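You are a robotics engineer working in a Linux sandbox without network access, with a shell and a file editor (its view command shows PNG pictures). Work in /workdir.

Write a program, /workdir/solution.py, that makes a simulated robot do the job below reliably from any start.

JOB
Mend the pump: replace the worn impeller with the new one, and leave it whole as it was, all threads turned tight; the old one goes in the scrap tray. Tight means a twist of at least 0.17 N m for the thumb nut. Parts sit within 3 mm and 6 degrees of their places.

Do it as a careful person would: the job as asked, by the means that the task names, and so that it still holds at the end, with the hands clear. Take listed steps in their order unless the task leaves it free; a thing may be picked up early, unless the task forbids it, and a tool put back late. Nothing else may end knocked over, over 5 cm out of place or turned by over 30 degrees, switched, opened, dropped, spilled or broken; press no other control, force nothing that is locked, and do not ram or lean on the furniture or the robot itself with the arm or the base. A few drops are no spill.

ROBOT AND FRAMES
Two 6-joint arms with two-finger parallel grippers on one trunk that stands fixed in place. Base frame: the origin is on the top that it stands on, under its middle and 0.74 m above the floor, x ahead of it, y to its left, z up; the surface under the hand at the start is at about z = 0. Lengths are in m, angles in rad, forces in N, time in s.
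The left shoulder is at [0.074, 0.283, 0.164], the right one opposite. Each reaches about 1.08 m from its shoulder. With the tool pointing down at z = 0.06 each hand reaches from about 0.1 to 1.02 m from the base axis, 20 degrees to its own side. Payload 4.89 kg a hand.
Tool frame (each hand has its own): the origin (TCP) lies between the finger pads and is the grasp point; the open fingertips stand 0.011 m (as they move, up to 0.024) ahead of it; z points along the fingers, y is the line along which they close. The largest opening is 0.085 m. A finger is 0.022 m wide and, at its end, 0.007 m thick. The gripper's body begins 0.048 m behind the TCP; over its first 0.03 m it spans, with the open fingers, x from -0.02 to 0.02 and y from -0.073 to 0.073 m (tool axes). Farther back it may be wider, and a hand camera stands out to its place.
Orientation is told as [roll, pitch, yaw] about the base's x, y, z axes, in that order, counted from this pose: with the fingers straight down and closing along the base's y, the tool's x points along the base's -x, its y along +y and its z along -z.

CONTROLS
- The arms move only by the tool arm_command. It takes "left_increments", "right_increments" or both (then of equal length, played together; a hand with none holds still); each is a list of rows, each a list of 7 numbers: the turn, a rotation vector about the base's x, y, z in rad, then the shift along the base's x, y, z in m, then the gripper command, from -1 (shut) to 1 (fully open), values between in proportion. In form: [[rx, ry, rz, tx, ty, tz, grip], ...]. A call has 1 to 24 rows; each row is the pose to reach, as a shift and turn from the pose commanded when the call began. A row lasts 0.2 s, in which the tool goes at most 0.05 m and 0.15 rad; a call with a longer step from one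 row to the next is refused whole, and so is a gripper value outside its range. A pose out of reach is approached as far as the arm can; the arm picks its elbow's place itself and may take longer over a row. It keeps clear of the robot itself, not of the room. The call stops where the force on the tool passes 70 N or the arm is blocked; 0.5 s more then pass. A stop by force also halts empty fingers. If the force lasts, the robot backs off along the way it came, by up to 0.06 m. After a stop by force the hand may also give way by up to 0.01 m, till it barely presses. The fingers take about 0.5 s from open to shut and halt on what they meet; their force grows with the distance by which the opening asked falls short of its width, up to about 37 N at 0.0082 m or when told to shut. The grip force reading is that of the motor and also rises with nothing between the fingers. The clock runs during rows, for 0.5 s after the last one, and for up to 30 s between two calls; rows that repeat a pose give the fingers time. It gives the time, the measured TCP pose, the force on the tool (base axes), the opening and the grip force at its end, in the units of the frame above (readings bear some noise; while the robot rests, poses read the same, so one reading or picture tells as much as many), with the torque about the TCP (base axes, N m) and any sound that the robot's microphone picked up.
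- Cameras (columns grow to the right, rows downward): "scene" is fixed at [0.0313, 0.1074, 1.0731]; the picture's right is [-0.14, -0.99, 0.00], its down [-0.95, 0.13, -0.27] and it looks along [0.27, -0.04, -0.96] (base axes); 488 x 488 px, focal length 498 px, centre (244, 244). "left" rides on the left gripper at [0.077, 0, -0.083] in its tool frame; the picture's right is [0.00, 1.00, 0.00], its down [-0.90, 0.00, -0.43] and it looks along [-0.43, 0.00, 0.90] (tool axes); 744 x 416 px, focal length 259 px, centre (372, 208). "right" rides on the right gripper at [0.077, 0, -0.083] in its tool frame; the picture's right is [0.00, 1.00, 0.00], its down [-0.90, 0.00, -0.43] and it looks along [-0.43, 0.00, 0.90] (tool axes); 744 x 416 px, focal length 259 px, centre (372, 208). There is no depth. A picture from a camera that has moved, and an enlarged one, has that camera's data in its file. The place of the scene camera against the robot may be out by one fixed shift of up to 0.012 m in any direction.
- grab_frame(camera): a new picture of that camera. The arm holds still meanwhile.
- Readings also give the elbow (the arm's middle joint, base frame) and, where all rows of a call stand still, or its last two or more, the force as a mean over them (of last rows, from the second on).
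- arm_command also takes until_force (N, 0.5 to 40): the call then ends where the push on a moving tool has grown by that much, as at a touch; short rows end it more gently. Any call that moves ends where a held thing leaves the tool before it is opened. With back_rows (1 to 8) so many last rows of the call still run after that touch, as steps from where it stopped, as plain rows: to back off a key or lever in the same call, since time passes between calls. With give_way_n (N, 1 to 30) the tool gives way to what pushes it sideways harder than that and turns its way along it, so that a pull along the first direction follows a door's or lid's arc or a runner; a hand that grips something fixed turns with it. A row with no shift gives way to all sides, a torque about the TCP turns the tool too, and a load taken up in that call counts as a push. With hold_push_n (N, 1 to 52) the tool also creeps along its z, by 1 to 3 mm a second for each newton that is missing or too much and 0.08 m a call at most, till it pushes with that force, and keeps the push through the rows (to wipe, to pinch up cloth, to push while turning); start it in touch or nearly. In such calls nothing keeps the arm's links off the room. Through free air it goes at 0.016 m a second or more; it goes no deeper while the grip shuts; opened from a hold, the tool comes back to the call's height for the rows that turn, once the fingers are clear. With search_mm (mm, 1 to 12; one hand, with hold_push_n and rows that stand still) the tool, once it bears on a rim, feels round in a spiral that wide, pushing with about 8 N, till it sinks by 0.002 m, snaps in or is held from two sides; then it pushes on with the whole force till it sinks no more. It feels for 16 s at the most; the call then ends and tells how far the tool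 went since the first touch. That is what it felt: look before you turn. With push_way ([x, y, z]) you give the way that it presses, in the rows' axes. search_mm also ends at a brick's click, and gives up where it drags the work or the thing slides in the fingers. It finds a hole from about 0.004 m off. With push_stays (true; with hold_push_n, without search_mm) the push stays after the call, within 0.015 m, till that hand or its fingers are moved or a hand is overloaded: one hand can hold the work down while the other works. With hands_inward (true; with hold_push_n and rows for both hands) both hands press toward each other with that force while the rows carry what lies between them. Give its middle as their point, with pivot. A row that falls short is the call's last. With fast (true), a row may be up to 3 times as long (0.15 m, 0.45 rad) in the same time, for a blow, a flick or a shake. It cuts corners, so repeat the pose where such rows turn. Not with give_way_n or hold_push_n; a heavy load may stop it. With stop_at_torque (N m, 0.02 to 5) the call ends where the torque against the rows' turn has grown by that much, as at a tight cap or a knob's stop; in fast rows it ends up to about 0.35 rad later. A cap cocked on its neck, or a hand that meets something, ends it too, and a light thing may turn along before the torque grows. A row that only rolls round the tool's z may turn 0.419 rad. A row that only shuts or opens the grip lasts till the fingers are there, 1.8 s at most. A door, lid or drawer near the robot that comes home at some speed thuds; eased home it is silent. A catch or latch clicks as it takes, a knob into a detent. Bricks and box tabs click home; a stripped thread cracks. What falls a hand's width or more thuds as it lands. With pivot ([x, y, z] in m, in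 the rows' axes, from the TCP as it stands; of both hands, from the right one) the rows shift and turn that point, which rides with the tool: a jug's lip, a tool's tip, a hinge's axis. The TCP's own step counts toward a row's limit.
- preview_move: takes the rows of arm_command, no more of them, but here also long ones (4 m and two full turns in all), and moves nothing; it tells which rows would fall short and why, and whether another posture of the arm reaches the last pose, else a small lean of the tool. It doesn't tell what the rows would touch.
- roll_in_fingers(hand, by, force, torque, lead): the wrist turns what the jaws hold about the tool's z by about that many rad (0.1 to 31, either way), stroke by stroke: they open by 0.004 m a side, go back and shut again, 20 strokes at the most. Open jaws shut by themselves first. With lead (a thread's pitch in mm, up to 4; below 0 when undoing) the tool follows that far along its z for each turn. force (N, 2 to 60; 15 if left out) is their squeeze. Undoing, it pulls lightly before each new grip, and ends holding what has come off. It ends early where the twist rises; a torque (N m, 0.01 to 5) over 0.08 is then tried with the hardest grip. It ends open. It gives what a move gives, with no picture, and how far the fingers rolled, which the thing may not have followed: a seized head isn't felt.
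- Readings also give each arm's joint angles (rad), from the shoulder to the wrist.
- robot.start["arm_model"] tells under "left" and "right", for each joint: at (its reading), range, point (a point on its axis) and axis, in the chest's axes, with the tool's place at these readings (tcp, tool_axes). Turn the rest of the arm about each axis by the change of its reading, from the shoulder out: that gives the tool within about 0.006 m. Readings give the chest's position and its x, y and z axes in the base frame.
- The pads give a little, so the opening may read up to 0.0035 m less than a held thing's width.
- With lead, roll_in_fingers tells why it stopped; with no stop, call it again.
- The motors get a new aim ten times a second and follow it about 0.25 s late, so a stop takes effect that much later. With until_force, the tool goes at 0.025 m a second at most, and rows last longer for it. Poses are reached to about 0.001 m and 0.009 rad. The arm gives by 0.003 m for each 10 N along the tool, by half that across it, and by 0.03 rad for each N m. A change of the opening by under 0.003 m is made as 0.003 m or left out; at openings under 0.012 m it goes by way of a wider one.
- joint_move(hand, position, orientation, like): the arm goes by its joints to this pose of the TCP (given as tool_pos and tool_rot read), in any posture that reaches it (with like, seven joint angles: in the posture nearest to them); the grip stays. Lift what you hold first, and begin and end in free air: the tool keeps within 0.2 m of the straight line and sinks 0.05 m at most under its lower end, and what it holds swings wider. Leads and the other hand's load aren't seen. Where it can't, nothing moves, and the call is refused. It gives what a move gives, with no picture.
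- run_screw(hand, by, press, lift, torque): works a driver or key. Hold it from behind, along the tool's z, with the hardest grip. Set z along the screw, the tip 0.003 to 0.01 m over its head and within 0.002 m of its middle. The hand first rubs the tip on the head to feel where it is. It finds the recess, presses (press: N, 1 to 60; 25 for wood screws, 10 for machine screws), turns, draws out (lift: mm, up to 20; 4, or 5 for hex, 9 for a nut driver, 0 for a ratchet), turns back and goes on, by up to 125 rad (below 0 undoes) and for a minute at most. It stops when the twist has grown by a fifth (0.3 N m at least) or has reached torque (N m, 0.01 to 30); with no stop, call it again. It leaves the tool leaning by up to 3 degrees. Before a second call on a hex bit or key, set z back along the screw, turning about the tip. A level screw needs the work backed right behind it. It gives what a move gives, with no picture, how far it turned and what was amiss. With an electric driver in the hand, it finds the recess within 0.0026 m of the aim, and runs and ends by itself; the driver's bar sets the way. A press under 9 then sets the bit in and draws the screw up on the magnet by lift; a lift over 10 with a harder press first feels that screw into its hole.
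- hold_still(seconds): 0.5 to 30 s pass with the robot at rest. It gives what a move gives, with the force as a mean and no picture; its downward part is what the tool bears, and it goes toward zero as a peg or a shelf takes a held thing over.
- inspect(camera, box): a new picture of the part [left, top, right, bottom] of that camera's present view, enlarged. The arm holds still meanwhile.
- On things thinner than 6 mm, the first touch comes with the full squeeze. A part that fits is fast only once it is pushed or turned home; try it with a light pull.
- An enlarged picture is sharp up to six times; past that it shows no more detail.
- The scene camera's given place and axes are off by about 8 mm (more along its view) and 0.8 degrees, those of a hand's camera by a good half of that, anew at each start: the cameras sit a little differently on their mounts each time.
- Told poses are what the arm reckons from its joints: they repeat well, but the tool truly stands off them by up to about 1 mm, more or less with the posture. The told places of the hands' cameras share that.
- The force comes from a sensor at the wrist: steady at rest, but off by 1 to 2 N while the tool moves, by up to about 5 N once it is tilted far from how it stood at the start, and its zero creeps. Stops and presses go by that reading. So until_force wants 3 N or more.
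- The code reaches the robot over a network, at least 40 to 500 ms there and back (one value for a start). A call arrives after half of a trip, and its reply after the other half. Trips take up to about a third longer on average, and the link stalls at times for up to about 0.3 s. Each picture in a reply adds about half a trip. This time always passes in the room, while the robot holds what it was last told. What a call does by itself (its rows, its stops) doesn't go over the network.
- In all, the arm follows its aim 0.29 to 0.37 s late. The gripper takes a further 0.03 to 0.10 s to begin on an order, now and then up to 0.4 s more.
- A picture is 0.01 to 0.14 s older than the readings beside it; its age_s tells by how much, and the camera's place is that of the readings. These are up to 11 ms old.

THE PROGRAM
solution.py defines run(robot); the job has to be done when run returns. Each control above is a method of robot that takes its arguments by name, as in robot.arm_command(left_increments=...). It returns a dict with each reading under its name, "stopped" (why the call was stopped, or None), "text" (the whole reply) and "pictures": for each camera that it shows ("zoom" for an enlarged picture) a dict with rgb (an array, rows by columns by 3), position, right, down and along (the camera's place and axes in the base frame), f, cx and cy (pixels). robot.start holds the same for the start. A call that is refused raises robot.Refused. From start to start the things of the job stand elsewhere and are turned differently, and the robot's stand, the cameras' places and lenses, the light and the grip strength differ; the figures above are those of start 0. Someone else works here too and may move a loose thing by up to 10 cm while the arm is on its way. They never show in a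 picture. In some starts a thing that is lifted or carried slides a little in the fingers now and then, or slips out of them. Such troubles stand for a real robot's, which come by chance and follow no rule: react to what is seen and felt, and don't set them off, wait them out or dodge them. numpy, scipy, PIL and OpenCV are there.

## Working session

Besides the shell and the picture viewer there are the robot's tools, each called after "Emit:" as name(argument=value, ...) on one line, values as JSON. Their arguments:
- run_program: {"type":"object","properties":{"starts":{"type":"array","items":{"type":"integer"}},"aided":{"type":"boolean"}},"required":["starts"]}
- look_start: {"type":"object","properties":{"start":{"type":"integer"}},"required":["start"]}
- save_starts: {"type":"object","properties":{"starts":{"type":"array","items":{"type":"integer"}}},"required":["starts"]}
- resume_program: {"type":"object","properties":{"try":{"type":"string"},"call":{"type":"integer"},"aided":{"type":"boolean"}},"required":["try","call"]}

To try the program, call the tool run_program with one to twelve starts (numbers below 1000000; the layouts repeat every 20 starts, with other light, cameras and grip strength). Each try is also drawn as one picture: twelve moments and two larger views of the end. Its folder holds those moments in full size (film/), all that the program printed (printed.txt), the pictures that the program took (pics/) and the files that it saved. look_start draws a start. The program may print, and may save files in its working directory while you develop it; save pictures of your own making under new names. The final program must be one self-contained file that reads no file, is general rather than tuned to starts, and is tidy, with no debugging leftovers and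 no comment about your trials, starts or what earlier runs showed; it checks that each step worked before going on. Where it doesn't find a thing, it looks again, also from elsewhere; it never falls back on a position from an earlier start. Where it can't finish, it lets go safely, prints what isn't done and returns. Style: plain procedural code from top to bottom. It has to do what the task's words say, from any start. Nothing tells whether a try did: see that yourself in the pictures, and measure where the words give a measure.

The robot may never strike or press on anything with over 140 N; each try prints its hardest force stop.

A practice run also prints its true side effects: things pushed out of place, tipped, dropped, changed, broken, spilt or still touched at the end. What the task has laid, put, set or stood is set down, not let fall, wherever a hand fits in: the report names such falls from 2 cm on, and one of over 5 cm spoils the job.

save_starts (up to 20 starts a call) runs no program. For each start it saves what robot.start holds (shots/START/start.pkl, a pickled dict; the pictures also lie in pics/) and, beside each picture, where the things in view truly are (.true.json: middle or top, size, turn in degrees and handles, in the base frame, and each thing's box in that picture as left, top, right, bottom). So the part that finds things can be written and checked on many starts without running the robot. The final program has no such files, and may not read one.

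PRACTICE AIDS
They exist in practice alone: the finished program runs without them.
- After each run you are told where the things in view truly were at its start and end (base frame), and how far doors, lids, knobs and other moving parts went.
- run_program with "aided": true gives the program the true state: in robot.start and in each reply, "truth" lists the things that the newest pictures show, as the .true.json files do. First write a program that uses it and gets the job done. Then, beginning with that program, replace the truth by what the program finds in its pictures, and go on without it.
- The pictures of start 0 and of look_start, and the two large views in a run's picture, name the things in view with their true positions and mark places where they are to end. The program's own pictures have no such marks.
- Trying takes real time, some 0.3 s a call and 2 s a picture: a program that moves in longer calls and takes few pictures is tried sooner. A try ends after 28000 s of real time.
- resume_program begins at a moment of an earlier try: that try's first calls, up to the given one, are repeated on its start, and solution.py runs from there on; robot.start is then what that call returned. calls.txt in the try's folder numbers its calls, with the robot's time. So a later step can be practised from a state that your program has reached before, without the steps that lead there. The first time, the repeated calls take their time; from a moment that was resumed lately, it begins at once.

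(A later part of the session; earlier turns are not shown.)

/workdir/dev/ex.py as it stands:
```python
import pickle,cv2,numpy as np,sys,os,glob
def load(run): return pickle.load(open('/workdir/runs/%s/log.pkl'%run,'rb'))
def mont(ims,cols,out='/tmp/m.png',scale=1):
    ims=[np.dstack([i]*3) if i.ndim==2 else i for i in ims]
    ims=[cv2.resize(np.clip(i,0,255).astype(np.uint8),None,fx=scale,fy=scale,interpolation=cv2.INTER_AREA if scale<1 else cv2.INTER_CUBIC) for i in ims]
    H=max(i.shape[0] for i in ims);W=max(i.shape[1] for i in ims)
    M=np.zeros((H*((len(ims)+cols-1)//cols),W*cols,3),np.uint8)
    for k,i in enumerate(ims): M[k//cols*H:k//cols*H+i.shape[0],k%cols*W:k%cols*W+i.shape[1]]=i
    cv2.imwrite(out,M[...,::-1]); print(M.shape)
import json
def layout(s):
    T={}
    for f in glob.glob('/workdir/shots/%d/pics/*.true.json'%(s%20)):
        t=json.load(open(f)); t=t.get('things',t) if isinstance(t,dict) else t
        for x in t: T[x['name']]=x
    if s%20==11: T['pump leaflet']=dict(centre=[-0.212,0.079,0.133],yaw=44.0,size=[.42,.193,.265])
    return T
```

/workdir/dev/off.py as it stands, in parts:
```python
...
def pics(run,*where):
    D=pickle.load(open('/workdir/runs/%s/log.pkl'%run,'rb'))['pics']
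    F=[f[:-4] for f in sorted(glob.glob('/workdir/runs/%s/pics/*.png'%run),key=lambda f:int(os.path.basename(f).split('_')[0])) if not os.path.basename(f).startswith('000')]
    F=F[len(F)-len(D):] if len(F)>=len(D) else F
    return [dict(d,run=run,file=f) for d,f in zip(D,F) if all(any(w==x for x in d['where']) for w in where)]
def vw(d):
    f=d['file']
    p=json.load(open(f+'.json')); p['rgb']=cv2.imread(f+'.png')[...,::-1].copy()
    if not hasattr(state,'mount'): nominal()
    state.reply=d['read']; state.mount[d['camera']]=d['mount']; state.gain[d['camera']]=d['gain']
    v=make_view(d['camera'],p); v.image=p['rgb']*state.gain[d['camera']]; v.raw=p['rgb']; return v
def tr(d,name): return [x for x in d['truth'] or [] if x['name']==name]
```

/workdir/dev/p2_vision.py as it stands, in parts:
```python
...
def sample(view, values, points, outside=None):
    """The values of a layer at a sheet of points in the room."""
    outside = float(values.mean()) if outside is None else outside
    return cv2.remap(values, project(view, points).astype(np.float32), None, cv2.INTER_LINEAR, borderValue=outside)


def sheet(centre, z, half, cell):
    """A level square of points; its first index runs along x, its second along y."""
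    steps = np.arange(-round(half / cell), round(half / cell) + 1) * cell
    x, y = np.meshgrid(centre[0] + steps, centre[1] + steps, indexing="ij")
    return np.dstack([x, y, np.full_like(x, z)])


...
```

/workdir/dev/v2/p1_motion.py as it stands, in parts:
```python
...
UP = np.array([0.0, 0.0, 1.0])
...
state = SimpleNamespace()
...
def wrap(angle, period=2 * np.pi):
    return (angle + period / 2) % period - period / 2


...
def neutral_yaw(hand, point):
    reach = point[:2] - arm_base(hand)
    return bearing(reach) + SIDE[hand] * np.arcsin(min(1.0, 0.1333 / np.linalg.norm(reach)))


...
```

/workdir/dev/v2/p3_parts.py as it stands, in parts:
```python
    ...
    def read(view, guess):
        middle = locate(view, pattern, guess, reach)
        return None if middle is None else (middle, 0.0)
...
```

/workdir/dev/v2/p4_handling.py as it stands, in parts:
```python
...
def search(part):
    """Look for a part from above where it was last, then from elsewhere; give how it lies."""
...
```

View /tmp/m.png

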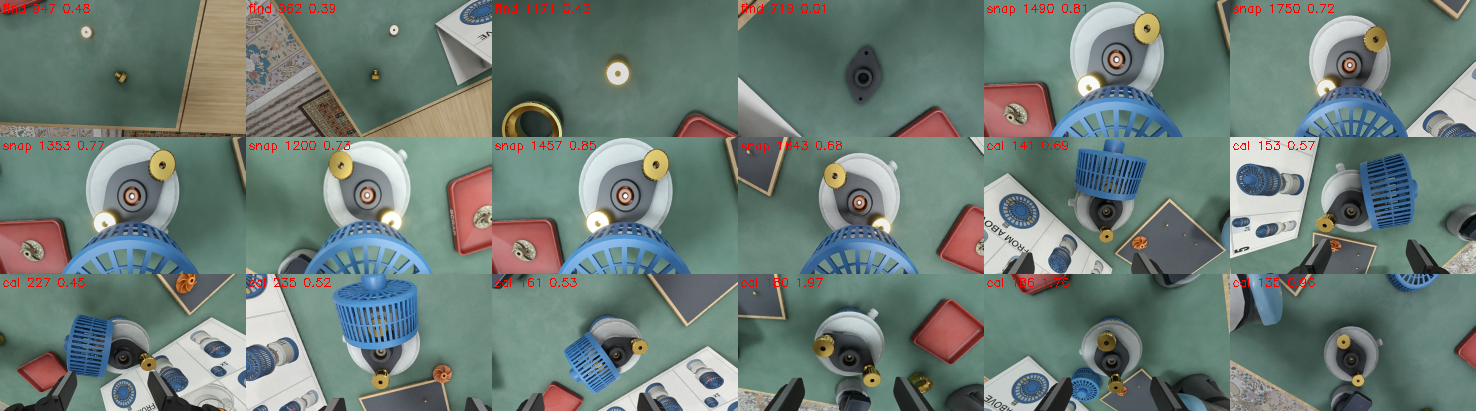

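```bash
cd /workdir/dev; cat > t23.py <<'E'
from off import *
rows=pickle.load(open('/tmp/rows.pkl','rb'))
for r in [r for r in rows if r[2] in('find','pick','regrip') and r[6]<0.95]:
    d=[d for d in pics(r[0]) if d['call']==r[1]][0]; v=vw(d)
    for t in tr(d,'thumb nut'):
        c=np.array(t['centre'])+0.013*UP
        x=sample(v,v.raw.astype(np.float32),sheet(c,c[2],0.006,0.001),0).reshape(-1,3)
        print(r[:3],round(r[6],2),c,np.percentile(x,70,axis=0).round(),v.raw.reshape(-1,3).max(0),state.gain[d['camera']].round(2))
E
python3 t23.py; grep -n "^ 9[34][0-9] " ../runs/025_start3/notes.txt | head; sed -n '934,950p' ../runs/025_start3/calls.txt; grep -i "nut\|moved" ../runs/025_start3/printed.txt | head
```

```text
('025_start16', 947, 'find') 0.48 [ 0.518 -0.374  0.024] [151. 128.  64.] [227 217 213] [1.28 1.28 1.26]
('025_start16', 947, 'find') 0.48 [ 0.44  -0.28   0.026] [213. 211. 209.] [227 217 213] [1.28 1.28 1.26]
('025_start16', 962, 'find') 0.39 [ 0.518 -0.374  0.024] [159. 135.  68.] [237 231 227] [1.22 1.21 1.2 ]
('025_start16', 962, 'find') 0.39 [ 0.44  -0.28   0.026] [225. 223. 220.] [237 231 227] [1.22 1.21 1.2 ]
('025_start16', 1171, 'find') 0.43 [ 0.12  -0.139  0.026] [223. 221. 220.] [245 234 224] [1.29 1.3  1.28]
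('025_start16', 1171, 'find') 0.43 [ 0.44  -0.28   0.026] [0. 0. 0.] [245 234 224] [1.29 1.3  1.28]
('025_start2', 212, 'regrip') 0.08 [0.163 0.118 0.18 ] [ 76. 100.  92.] [255 241 224] [1.33 1.3  1.26]
('025_start2', 212, 'regrip') 0.08 [0.122 0.059 0.18 ] [46. 48. 50.] [255 241 224] [1.33 1.3  1.26]
('025_start2', 212, 'regrip') 0.46 [0.163 0.118 0.18 ] [ 76. 100.  92.] [255 241 224] [1.33 1.3  1.26]
('025_start2', 212, 'regrip') 0.46 [0.122 0.059 0.18 ] [46. 48. 50.] [255 241 224] [1.33 1.3  1.26]
('025_start2', 375, 'regrip') 0.53 [0.163 0.118 0.18 ] [51. 53. 56.] [234 221 211] [1.33 1.31 1.26]
('025_start2', 375, 'regrip') 0.53 [ 0.18  -0.12   0.026] [0. 0. 0.] [234 221 211] [1.33 1.31 1.26]
('025_start2', 408, 'regrip') 0.31 [0.163 0.118 0.181] [74. 78. 81.] [242 229 220] [1.28 1.27 1.22]
('025_start2', 408, 'regrip') 0.31 [ 0.18  -0.12   0.026] [104. 135. 126.] [242 229 220] [1.28 1.27 1.22]
('025_start2', 408, 'regrip') 0.01 [0.163 0.118 0.181] [74. 78. 81.] [242 229 220] [1.28 1.27 1.22]
('025_start2', 408, 'regrip') 0.01 [ 0.18  -0.12   0.026] [104. 135. 126.] [242 229 220] [1.28 1.27 1.22]
('025_start2', 466, 'regrip') 0.14 [0.164 0.118 0.184] [198. 123. 107.] [255 255 255] [1.38 1.34 1.3 ]
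('025_start2', 466, 'regrip') 0.14 [ 0.18  -0.12   0.026] [0. 0. 0.] [255 255 255] [1.38 1.34 1.3 ]
('025_start2', 719, 'find') 0.01 [ 0.28  -0.08   0.026] [0. 0. 0.] [227 225 226] [1.29 1.27 1.23]
('025_start2', 719, 'find') 0.01 [ 0.18  -0.12   0.026] [69. 92. 84.] [227 225 226] [1.29 1.27 1.23]
('025_start2', 722, 'pick') 0.01 [ 0.28  -0.08   0.026] [0. 0. 0.] [231 232 233] [1.22 1.2  1.17]
('025_start2', 722, 'pick') 0.01 [ 0.18  -0.12   0.026] [ 86. 113. 103.] [231 232 233] [1.22 1.2  1.17]
('025_start3', 370, 'regrip') 0.22 [ 0.613 -0.113  0.18 ] [203. 167.  85.] [252 251 248] [0.82 0.87 0.86]
('025_start3', 370, 'regrip') 0.22 [ 0.741 -0.24   0.026] [50. 50. 49.] [252 251 248] [0.82 0.87 0.86]
('025_start8', 741, 'pick') 0.45 [ 0.359 -0.48   0.026] [168. 168. 168.] [178 174 172] [1.47 1.46 1.44]
('025_start8', 741, 'pick') 0.45 [ 0.359 -0.34   0.026] [0. 0. 0.] [178 174 172] [1.47 1.46 1.44]
('025_start8', 926, 'pick') 0.45 [ 0.657 -0.057  0.18 ] [0. 0. 0.] [186 181 180] [1.43 1.42 1.4 ]
('025_start8', 926, 'pick') 0.45 [ 0.359 -0.34   0.026] [174. 175. 174.] [186 181 180] [1.43 1.42 1.4 ]
310: 932 1291.0 locate NUT_FACE 1.056 [ 0.7409 -0.24    0.026 ]
311: 936 1295.2 locate NUT_FACE 1.815 [ 0.7407 -0.2402  0.026 ]
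312: 936 1295.2 pinpoint [ 0.7408 -0.2401  0.0262] [0. 0.]
313: 948 1315.5 grip [ 0.7398 -0.2399  0.0394] 0
934 1294.1 s arm_command
935 1295.2 s arm_command
936 1295.4 s inspect
937 1297.1 s arm_command
938 1302.7 s arm_command
939 1303.8 s arm_command
940 1304.9 s arm_command
941 1305.9 s arm_command
942 1307.0 s arm_command
943 1310.0 s arm_command
944 1311.1 s arm_command
945 1312.1 s arm_command
946 1313.2 s arm_command
947 1314.2 s arm_command
948 1315.5 s arm_command
949 1316.8 s arm_command
950 1318.2 s arm_command
Not done: tighten the first nut; snap the strainer on; clear the hands.
```

```bash
cd /workdir/dev; python3 - <<'E'
from ex import *
for s in range(20):
    T=layout(s); n=T.get('new impeller'); p=T.get('roof cooler pump'); 
    c=n['centre'] if n else None
    print(s, c, n and n.get('tilt'), c and round(float(np.hypot(c[0]-.06,c[1]-.42)),3), 'pump',p and p['centre'][:2], [ (k,v.get('centre',v.get('top'))[:2]) for k,v in T.items() if k not in('new impeller','roof cooler pump','pump cover','thumb nut','pump strainer','worn impeller','pump leaflet','scrap tray') and 'board' not in k and 'mat' not in k])
E
sed -n '215,245p' ../runs/025_start10/notes.txt | grep preview | cut -c1-260 | head -3; grep -h "gather" ../runs/025_start{2,15,16,19,1,7,8}/notes.txt | grep -v File | grep "new imp" | cut -c1-150
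```

```text
0 [0.296, 0.264, 0.021] 0 0.283 pump [0.213, 0.062] [('scrap', [0.257, -0.187])]
1 [0.177, 0.205, 0.017] 15 0.245 pump [0.22, -0.001] [('scrap', [0.334, -0.204])]
2 [0.268, 0.343, 0.021] 0 0.222 pump [0.148, 0.085] [('scrap', [0.348, -0.221])]
3 [0.567, -0.377, 0.021] 0 0.945 pump [0.578, -0.114] [('scrap', [0.513, 0.175]), ('teapot crown', [0.75, 0.19])]
4 [0.276, 0.347, 0.021] 0 0.228 pump [0.204, 0.083] [('scrap', [0.31, -0.196])]
5 [0.328, 0.219, 0.021] 0 0.335 pump [0.34, 0.043] [('scrap', [0.306, -0.23])]
6 [0.335, 0.263, 0.021] 0 0.317 pump [0.336, 0.056] [('scrap', [0.279, -0.224])]
7 [0.195, 0.192, 0.018] 19 0.265 pump [0.19, 0.012] [('scrap', [0.291, -0.216])]
8 [0.523, -0.19, 0.02] 27 0.766 pump [0.689, -0.036] [('scrap', [0.524, 0.207])]
9 [0.633, -0.328, 0.021] 0 0.942 pump [0.654, -0.066] [('scrap', [0.505, 0.17])]
10 [0.184, 0.305, 0.021] 0 0.169 pump [0.202, 0.043] [('scrap', [0.298, -0.201])]
11 [-0.104, -0.227, 0.021] 0 0.667 pump [0.18, -0.088] [('scrap', [0.156, 0.165]), ('teapot crown', [0.382, 0.028])]
12 [0.249, 0.192, 0.019] 23 0.296 pump [0.182, 0.009] [('scrap', [0.33, -0.212])]
13 [0.306, 0.23, 0.021] 0 0.311 pump [0.257, 0.005] [('scrap', [0.392, -0.185])]
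14 [0.293, 0.282, 0.021] 0 0.271 pump [0.256, 0.079] [('scrap', [0.271, -0.113])]
15 [0.21, 0.294, 0.021] 0 0.196 pump [0.177, 0.059] [('scrap', [0.312, -0.224])]
16 [0.188, 0.295, 0.021] 0 0.179 pump [0.328, 0.017] [('scrap', [0.282, -0.165])]
17 [0.173, 0.269, 0.021] 0 0.189 pump [0.187, 0.037] [('scrap', [0.264, -0.194])]
18 [0.249, 0.298, 0.021] 0 0.225 pump [0.188, 0.087] [('scrap', [0.343, -0.169])]
19 [0.18, 0.206, 0.017] 17 0.245 pump [0.288, 0.074] [('scrap', [0.37, -0.198])]
 602  738.2 preview right hand would fall short: row 6 (row 6: the arm would meet the other arm; short by 0.061 m and 0.017 rad; no clear posture reaches the last pose from here)
 603  738.2 preview right hand would fall short: row 6 (row 6: the arm would meet the other arm; short by 0.05 m and 0.07 rad; no clear posture reaches the last pose from here)
 604  738.2 preview right hand would fall short: row 6 (row 6: the arm would meet the other arm; short by 0.052 m and 0.157 rad; no clear posture reaches the last pose from here)
 642  766.1 gather new impeller right ([0.2686 0.3432 0.0477] 2.73 [ 0.  0. -0.]) True 0
 641  701.5 gather new impeller left ([0.2148 0.289  0.0493] -0.8215 [ 0.2556  0.2378 -0.    ]) True 0.3491
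 753 1003.7 gather new impeller left ([0.1928 0.2893 0.0499] -0.8608 [ 0.2647  0.2275 -0.    ]) True 0.3491
 704  943.0 gather new impeller left ([0.179  0.2002 0.0433] -0.03426 [ 0.261  -0.0089  0.    ]) True 0
 606  767.5 gather new impeller left ([0.1779 0.199  0.0428] -1.402 [ 0.2147  0.0365 -0.    ]) True 0
 626  967.9 gather new impeller left ([0.1987 0.1842 0.044 ] -1.831 [ 0.3068  0.0829 -0.    ]) True 0
 613  704.8 gather new impeller right ([ 0.5225 -0.1778  0.0446] 2.201 [-0.4328 -0.0462  0.    ]) True 0
```

```bash
cd /workdir/runs; sed -n '307,488p' 025_start19/notes.txt | grep -v "NUT_FACE\|^    \|pinpoint\|spin -5\|preview\|locate STUD" | cut -c1-170 | head -70; echo; grep -h "stud " 025_start*/notes.txt | grep -v "File\|for \|found" | awk '{print $4,$5}' | sort | uniq -c
```

```text
 825 1137.1 ===== tighten the second nut
 831 1144.7       TRUE new impeller (0.282 0.074 0.149) -73 0
 850 1171.8 grip [ 0.3798 -0.3797  0.0401] 0.0223
 864 1197.7 HELD nut [ 0.3  0.6 33.1] tilt 0 yaw -134.8 0.0221
 869 1203.8 stud 0 0 [0.2857 0.1105 0.2052] (0.8 -0.3 0.9)
 875 1210.6 stud 1 0 [0.285  0.1107 0.205 ] (0.9 -0.5 1.2)
 881 1217.3 stud -1 0 [0.287  0.1108 0.2107] (0.6 -0.7 0)
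 884 1220.9 stud 0 1 [0.2855 0.1106 0.2054] (-1.7 1.3 0.5)
 889 1226.6 stud 0 -1 [0.2859 0.1108 0.2054] (0.8 -2.4 1.3)
 894 1232.0 stud 2 0 [0.2843 0.1102 0.2106] (1.3 3.3 -1.7)
 898 1236.7 stud -2 0 [0.2888 0.1114 0.206 ] (-1.3 3.7 1.2)
 904 1243.2 stud 1 1 [0.2854 0.11   0.2126] (0.9 0 1)
 910 1249.8 stud -1 -1 [0.2863 0.1119 0.2103] (1.8 -0.4 -0.7)
 914 1254.3 stud 1 -1 [0.285  0.1111 0.2113] (0.6 -0.6 -0.4)
 919 1259.7 stud -1 1 [0.2881 0.11   0.2113] (-1.5 2 1.2)
 927 1269.1       TRUE roof cooler pump (0.291 0.076 0.083) -98 0
 927 1269.1       TRUE new impeller (0.285 0.077 0.149) -76 0
 927 1269.1 locate BARE_MAT 1 [ 0.3772 -0.3828  0.    ]
 931 1275.2 down nut [ 0.38   -0.3802  0.047 ]
 959 1311.5 grip [ 0.3776 -0.3811  0.0397] 0.0221
 977 1342.0 locate FLANGE 0.9462 [0.2852 0.0767 0.129 ]
 982 1345.7 cover 0.6824 [0.2847 0.0764 0.152 ] 82.15
 986 1353.3 cover 0.6868 [0.2851 0.0765 0.152 ] 82.03
 986 1353.3 pump [0.2849 0.0764] -97.91
 997 1376.7 HELD nut [ 0.6  0.8 29.3] tilt 0 yaw -15.3 0.0221
1001 1382.1 stud 0 0 [0.2896 0.1131 0.2013] (0.4 -1.1 1.1)
1002 1385.3 spin -1.733 [0.2896 0.1133 0.2011] (0.7 -0.5 0.9) 0.03 0.0221 
1003 1388.6 spin -1.733 [0.2898 0.1131 0.2008] (0.6 -1.1 0.3) 0.03 0.0221 
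1004 1393.0 spin -1.733 [0.2895 0.113  0.2008] (0.2 -0.6 0.8) 0.04 0.0221 
1005 1394.1 try 0.8 -7.7 0.2008
1010 1397.6       TRUE thumb nut (0.29 0.113 0.171) -110 0
1010 1397.6       TRUE thumb nut (0.5 -0.34 0.013) -51 0
1067 1467.3       TRUE thumb nut (0.29 0.113 0.168) 136 0
1095 1506.2 spin -2.6 [0.2897 0.1141 0.1952] (0.8 -1 0.5) 0.03 0.0228 
1096 1511.8 spin -2.6 [0.2898 0.1135 0.1949] (-0.1 -0.6 0.3) 0.04 0.0228 
1112 1527.1 STOPPED stopped in row 12 (right hand): the torque grew by the amount asked; the commanded pose is now the measured one
1112 1531.8 spin -2.6 [0.2895 0.1139 0.1938] (0.1 -0.7 0.5) -0.05 0.0228 stopped in row 12 (right hand): the torque grew by the amoun
1141 1562.8 tight (0.18 0.17 0.23 0.25 0.27 0.17 0.2 0.18 0.16 0.11 0.1 0.06 0.12 0.21 0.29 0.33) 14.1
1145 1567.6 ===== tighten the first nut
1170 1602.6 grip [ 0.5001 -0.3408  0.04  ] 0.0223
1185 1632.0 HELD nut [ 0.8  0.6 30.9] tilt 0 yaw 44.6 0.0221
1190 1638.3 stud 0 0 [0.2787 0.0423 0.2026] (0.3 -0.6 0.8)
1196 1644.8 stud 1 0 [0.2792 0.042  0.209 ] (-0.1 -1.2 0.1)
1200 1649.0 stud -1 0 [0.2805 0.0428 0.2098] (-0.1 -0.7 0.8)
1206 1655.5 stud 0 1 [0.2792 0.0423 0.2088] (-0.5 -1.5 0)
1209 1658.8 stud 0 -1 [0.2794 0.0434 0.2099] (0 -0.7 0.9)
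1215 1665.5 stud 2 0 [0.2782 0.0414 0.2077] (0.5 -1 -0.5)
1221 1672.0 stud -2 0 [0.2818 0.0437 0.21  ] (-0.1 -0.9 0.8)
1225 1676.4 stud 1 1 [0.2786 0.0416 0.2084] (-0.5 -1 0.4)
1228 1679.9 stud -1 -1 [0.28   0.0443 0.2098] (0 -0.5 0.4)
1233 1685.3 stud 1 -1 [0.2781 0.0431 0.2099] (0.2 -0.8 0.9)
1237 1689.7 stud -1 1 [0.2806 0.042  0.2098] (-0.1 -0.6 0.8)
1245 1699.1 locate BARE_MAT 1 [ 0.4972 -0.3428  0.    ]
1249 1705.0 down nut [ 0.5002 -0.3402  0.0466]
1277 1741.7 grip [ 0.5002 -0.3411  0.0393] 0.0221
1292 1771.4 HELD nut [-0.3  0.4 32.1] tilt 1 yaw 164.7 0.0221
1296 1776.5 stud 0 0 [0.2785 0.04   0.2044] (0.1 -0.7 1.3)
1302 1783.3 stud 1 0 [0.278  0.0391 0.2042] (-0.2 -0.2 1.1)
1308 1789.7 stud -1 0 [0.2792 0.0406 0.2111] (-0.9 -1.4 0.2)
1314 1796.2 stud 0 1 [0.2786 0.0392 0.2092] (0.3 -0.4 -0.6)
1320 1802.7 stud 0 -1 [0.2781 0.0407 0.2105] (0.7 -1.4 0)
1326 1809.1 stud 2 0 [0.2767 0.0397 0.2108] (0.1 -0.8 -0.4)
1332 1815.7 stud -2 0 [0.2808 0.0411 0.2108] (-0.1 -0.7 -0.2)
1338 1822.2 stud 1 1 [0.2786 0.0393 0.2095] (1.7 0.3 -1.1)
1343 1827.7 stud -1 -1 [0.2795 0.0409 0.2098] (0 -1.7 0.6)
1348 1833.1 stud 1 -1 [0.2775 0.0403 0.2103] (0.1 -0.6 -0.3)
1354 1839.6 stud -1 1 [0.2793 0.0393 0.2099] (-1.2 -0.9 0.3)
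1362 1849.1       TRUE thumb nut (0.29 0.11 0.167) -178 0
1362 1849.1 locate BARE_MAT 1 [ 0.4972 -0.3428  0.    ]
1366 1855.1 down nut [ 0.5002 -0.3395  0.0454]

      3 -1 -1
      4 -1 0
      3 -1 1
      3 -2 0
      3 0 -1
     20 0 0
      3 0 1
      3 1 -1
      5 1 0
      3 1 1
      3 2 0
```

```bash
cd /workdir/runs; grep "HELD" 025_start*/notes.txt | sed 's/025_start//; s/\/notes.txt://' | awk '{$2="";$3=""; print}' | sed 's/HELD//' | sort -k2,2 -s | awk '{printf "%s | ", $0; if (NR%2==0) print ""}' | tr -s ' ' | cut -c1-170; echo; grep -h " down " 025_start*/notes.txt | grep -v "File\|shift\|touch" | sed 's/[][]/ /g' | awk '{print $4, $NF}' | sort | awk '{a[$1]=a[$1]" "$2} END{for(k in a) print k, a[k]}'; grep -h " tight " 025_start*/notes.txt | cut -c1-200
```

```text
0 cover [-0.4 0.3 20.8] tilt 0 yaw 6.3 0.0275 | 1 cover [ 0.1 -0.1 21.1] tilt 1 yaw 0.3 0.0282 | 
11 cover [-0.3 -0.2 21.9] tilt 0 yaw -0.4 0.0281 | 15 cover [-1.2 0.1 19.9] tilt 0 yaw 175.3 0.0281 | 
16 cover [ 1.6 -0.3 22.4] tilt 0 yaw -180 0.0281 | 19 cover [ 0.1 -0.3 19.6] tilt 0 yaw 175.2 0.0281 | 
3 cover [ 0.3 -0.2 20.2] tilt 0 yaw 8.1 0.0275 | 4 cover [-0.2 0. 20.4] tilt 1 yaw 0.4 0.0282 | 
7 cover [-0.7 -0.3 20.2] tilt 0 yaw -0.3 0.0279 | 8 cover [ 0.3 0.2 21.5] tilt 1 yaw -0.8 0.0281 | 
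0 new impeller [-0.9 -0.4 26.8] tilt 0 yaw 1.8 0.0141 | 1 new impeller [-0.2 0. 27. ] tilt 0 yaw 94.7 0.0141 | 
11 new impeller [ 0.6 0.1 22.6] tilt 0 yaw -157.3 0.0128 | 15 new impeller [-0.8 -0. 27.5] tilt 0 yaw -136.8 0.0139 | 
16 new impeller [ 0.3 -0.1 23.8] tilt 0 yaw 156.6 0.0127 | 19 new impeller [ 0. -0.2 24.6] tilt 0 yaw 112.8 0.0127 | 
2 new impeller [ 0.2 -0.4 27.6] tilt 0 yaw -17.8 0.0132 | 3 new impeller [-0.2 0.2 26.4] tilt 0 yaw -49.8 0.0141 | 
4 new impeller [ 0.6 -0.2 28.5] tilt 1 yaw -80.6 0.0134 | 7 new impeller [-0.9 0.3 27.3] tilt 0 yaw 154.6 0.0133 | 
8 new impeller [ 0.5 1.2 26.6] tilt 0 yaw 19.7 0.0133 | 0 nut [ 0.6 0.4 27. ] tilt 1 yaw -131.9 0.0224 | 
0 nut [ 0. 0.3 26.4] tilt 1 yaw -152.3 0.0227 | 1 nut [ 0.1 0. 26.6] tilt 0 yaw -87.9 0.0227 | 
1 nut [ 1. 0.7 27.1] tilt 0 yaw -161.2 0.0224 | 11 nut [ 0.2 0.3 26.2] tilt 0 yaw 51.8 0.0229 | 
11 nut [-0. -0.4 26.9] tilt 0 yaw 169.7 0.0223 | 15 nut [ 0.3 -0.3 27.5] tilt 0 yaw -97.4 0.0228 | 
15 nut [-0.2 0.5 25.4] tilt 1 yaw -131.1 0.0223 | 19 nut [ 0.3 0.6 33.1] tilt 0 yaw -134.8 0.0221 | 
19 nut [ 0.6 0.8 29.3] tilt 0 yaw -15.3 0.0221 | 3 nut [ 0.4 -0. 27.3] tilt 1 yaw -65 0.0227 | 
7 nut [ 0.2 0.8 27.4] tilt 0 yaw 141.5 0.0229 | 7 nut [-0.3 0.4 29.7] tilt 0 yaw -74.7 0.022 | 
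8 nut [-1.7 0.6 26.1] tilt 0 yaw -12.3 0.0223 | 8 nut [-0.8 0.3 26.7] tilt 1 yaw 7.4 0.0227 | 
161210 nut [-0.1 -0.2 27.3] tilt 0 yaw -127.3 0.0228 | 161402 nut [-0.7 0.2 26.7] tilt 0 yaw 27.4 0.0228 | 
191185 nut [ 0.8 0.6 30.9] tilt 0 yaw 44.6 0.0221 | 191292 nut [-0.3 0.4 32.1] tilt 1 yaw 164.7 0.0221 | 
191409 nut [ 0.6 0.8 26.9] tilt 0 yaw -75.4 0.0221 | 11528 strainer [-0.7 -0.4 47.3] tilt 0 yaw 44.6 0.0288 | 
111133 strainer [-0.9 0.1 47.1] tilt 0 yaw -119.8 0.0299 | 151202 strainer [-0.8 -0.4 47.7] tilt 0 yaw -0.3 0.03 | 
161612 strainer [-0.1 0.3 47. ] tilt 0 yaw 93.9 0.03 | 71182 strainer [-1.5 -1.1 47.6] tilt 0 yaw -30.2 0.0301 | 
81158 strainer [ 0.4 -1. 46.7] tilt 0 yaw 89.1 0.0299 | 

strainer  0.0825 0.0828 0.083 0.083 0.083 0.083 0.0832 0.0833 0.0834 0.0835 0.0836 0.0836 0.0838 0.0839 0.0839 0.084 0.0866 0.0873 0.0904 0.0908 0.0931
nut  0.037 0.0392 0.0393 0.0394 0.0397 0.0397 0.0397 0.0398 0.0398 0.0398 0.0399 0.04 0.04 0.0401 0.0402 0.0402 0.0402 0.0403 0.0403 0.0403 0.0403 0.0404 0.0404 0.0405 0.0405 0.0407 0.041 0.041 0.0411 0.0412 0.0418 0.0454 0.0466 0.047
new  0.0373 0.0385 0.0391 0.0392 0.04 0.0402 0.0405 0.0409
worn  0.0419 0.0422 0.0425 0.0427 0.0427 0.0427 0.0428 0.0431 0.0431 0.0431 0.0433 0.0434
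cover  0.0289 0.0294 0.0294 0.0295 0.0296 0.0297 0.0297 0.0298 0.03 0.0301 0.0302 0.0302 0.0302 0.0303 0.0303 0.0305
 941 1526.0 tight (0.13 0.14 0.15 0.14 0.1 0.06 0.04 0.02 0.12 0.13 0.2 0.18 0.25 0.28 0.29) 11.6
1123 1825.3 tight (-0.01 0.09 0.12 0.14 0.17 0.19 0.18 0.16 0.24 0.18 0.24 0.3 0.32) 14.8
 904 1168.4 tight (0.12 0.13 0.13 0.18 0.21 0.24 0.25 0.27 0.3) 21.2
1113 1434.5 tight (0.08 0.14 0.11 0.11 0.06 0.07 0.09 0.11 0.15 0.22 0.22 0.24 0.28 0.3) 14.4
 886 1240.8 tight (0.11 0.08 0.02 0.03 -0.03 0.09 0.1 0.09 0.21 0.19 0.27 0.33 0.29) 17.9
1074 1506.1 tight (0.08 0.04 0.01 0.02 0.1 0.15 0.18 0.2 0.21 0.23 0.25 0.3 0.32) 17.5
 942 1085.5 tight (0 0.06 0.05 0.08 0.1 0.13 0.17 0.19 0.22 0.23 0.25 0.24 0.28 0.34) 20.4
1138 1303.1 tight (-0.02 -0.05 -0.02 0.07 0.09 0.09 0.13 0.12 0.16 0.19 0.22 0.24 0.27 0.33) 19.8
1359 1886.1 tight (0.13 0.19 0.13 0.1 0.1 0.06 0.17 0.17 0.2 0.23 0.24 0.28 0.26 0.33) 22.1
1551 2158.8 tight (0.12 0.12 0.14 0.16 0.21 0.14 0.24 0.25 0.27 0.31) 27.8
1141 1562.8 tight (0.18 0.17 0.23 0.25 0.27 0.17 0.2 0.18 0.16 0.11 0.1 0.06 0.12 0.21 0.29 0.33) 14.1
1556 2111.2 tight (0.16 0.11 0.16 0.2 0.17 0.15 0.12 0.05 0.06 -0.03 0.1 0.2 0.22 0.26 0.27 0.31) 14.2
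 911 1258.1 tight (0.05 0.01 0.11 0.06 0.15 0.19 0.21 0.23 0.27 0.31) 20.1
 934 1476.5 tight (0.05 0.08 0.06 0.02 -0.01 0.07 0.09 0.16 0.18 0.17 0.24 0.27 0.29 0.31) 14.3
1121 1768.9 tight (0.09 0.06 0.1 0.05 0.02 0.01 0.05 0.12 0.14 0.18 0.18 0.21 0.22 0.28 0.28 0.34) 14.5
 912 1078.8 tight (0.2 0.24 0.27 0.28 0.3) 23.9
1111 1313.8 tight (0.15 0.16 0.21 0.22 0.27 0.3 0.26) 23.3
```

```bash
cd /workdir/dev; cat > t24.py <<'E'
from off import *
import re
for f in sorted(glob.glob('/workdir/runs/025_start*/notes.txt')):
    L=open(f).read().splitlines(); head=None
    for i,l in enumerate(L):
        m=re.search(r' pump \[.*\] (\S+)',l)
        if m: head=np.radians(float(m.group(1)))
        m=re.search(r'\((left|right) hand\): the torque',l)
        if m: hand=m.group(1)
        m=re.search(r' pinpoint \[ ?(\S+) +(\S+)',l)
        if m: xy=np.array([float(m.group(1)),float(m.group(2))])
        m=re.search(r' tight \((.*)\) (\S+)',l)
        if m:
            T=[float(x) for x in m.group(1).split()]
            th=[int(np.degrees(wrap(neutral_yaw(hand,xy)+0.5-0.04*(k+1)-head,np.pi))) for k in range(len(T))]
            print(f.split('/')[3][9:].ljust(3),m.group(2),' '.join('%d:%d'%(a,round(b*100)) for a,b in zip(th,T)))
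E
python3 t24.py
```

```text
0   11.6 -32:13 -35:14 -37:15 -39:14 -41:10 -44:6 -46:4 -48:2 -51:12 -53:13 -55:20 -57:18 -60:25 -62:28 -64:29
0   14.8 -40:-1 -42:9 -45:12 -47:14 -49:17 -51:19 -54:18 -56:16 -58:24 -61:18 -63:24 -65:30 -67:32
1   21.2 72:12 70:13 68:13 65:18 63:21 61:24 59:25 56:27 54:30
1   14.4 66:8 63:14 61:11 59:11 56:6 54:7 52:9 50:11 47:15 45:22 43:22 40:24 38:28 36:30
11  17.9 59:11 56:8 54:2 52:3 50:-3 47:9 45:10 43:9 40:21 38:19 36:27 34:33 31:29
11  17.5 -6:8 -8:4 -11:1 -13:2 -15:10 -18:15 -20:18 -22:20 -24:21 -27:23 -29:25 -31:30 -34:32
15  20.4 16:0 14:6 12:5 9:8 7:10 5:13 2:17 0:19 -1:22 -3:23 -6:25 -8:24 -10:28 -13:34
15  19.8 -53:-2 -56:-5 -58:-2 -60:7 -62:9 -65:9 -67:13 -69:12 -72:16 -74:19 -76:22 -79:24 -81:27 -83:33
16  22.1 -8:13 -10:19 -12:13 -14:10 -17:10 -19:6 -21:17 -24:17 -26:20 -28:23 -31:24 -33:28 -35:26 -37:33
16  27.8 -13:12 -15:12 -17:14 -19:16 -22:21 -24:14 -26:24 -29:25 -31:27 -33:31
19  14.1 -2:18 -4:17 -6:23 -9:25 -11:27 -13:17 -16:20 -18:18 -20:16 -22:11 -25:10 -27:6 -29:12 -32:21 -34:29 -36:33
19  14.2 -6:16 -8:11 -10:16 -13:20 -15:17 -17:15 -20:12 -22:5 -24:6 -27:-3 -29:10 -31:20 -33:22 -36:26 -38:27 -40:31
3   20.1 1:5 0:1 -3:11 -5:6 -7:15 -9:19 -12:21 -14:23 -16:27 -19:31
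7   14.3 51:5 48:8 46:6 44:2 42:-1 39:7 37:9 35:16 32:18 30:17 28:24 26:27 23:29 21:31
7   14.5 55:9 53:6 51:10 48:5 46:2 44:1 42:5 39:12 37:14 35:18 32:18 30:21 28:22 26:28 23:28 21:34
8   23.9 21:20 19:24 16:27 14:28 12:30
8   23.3 21:15 19:16 17:21 14:22 12:27 10:30 8:26
```

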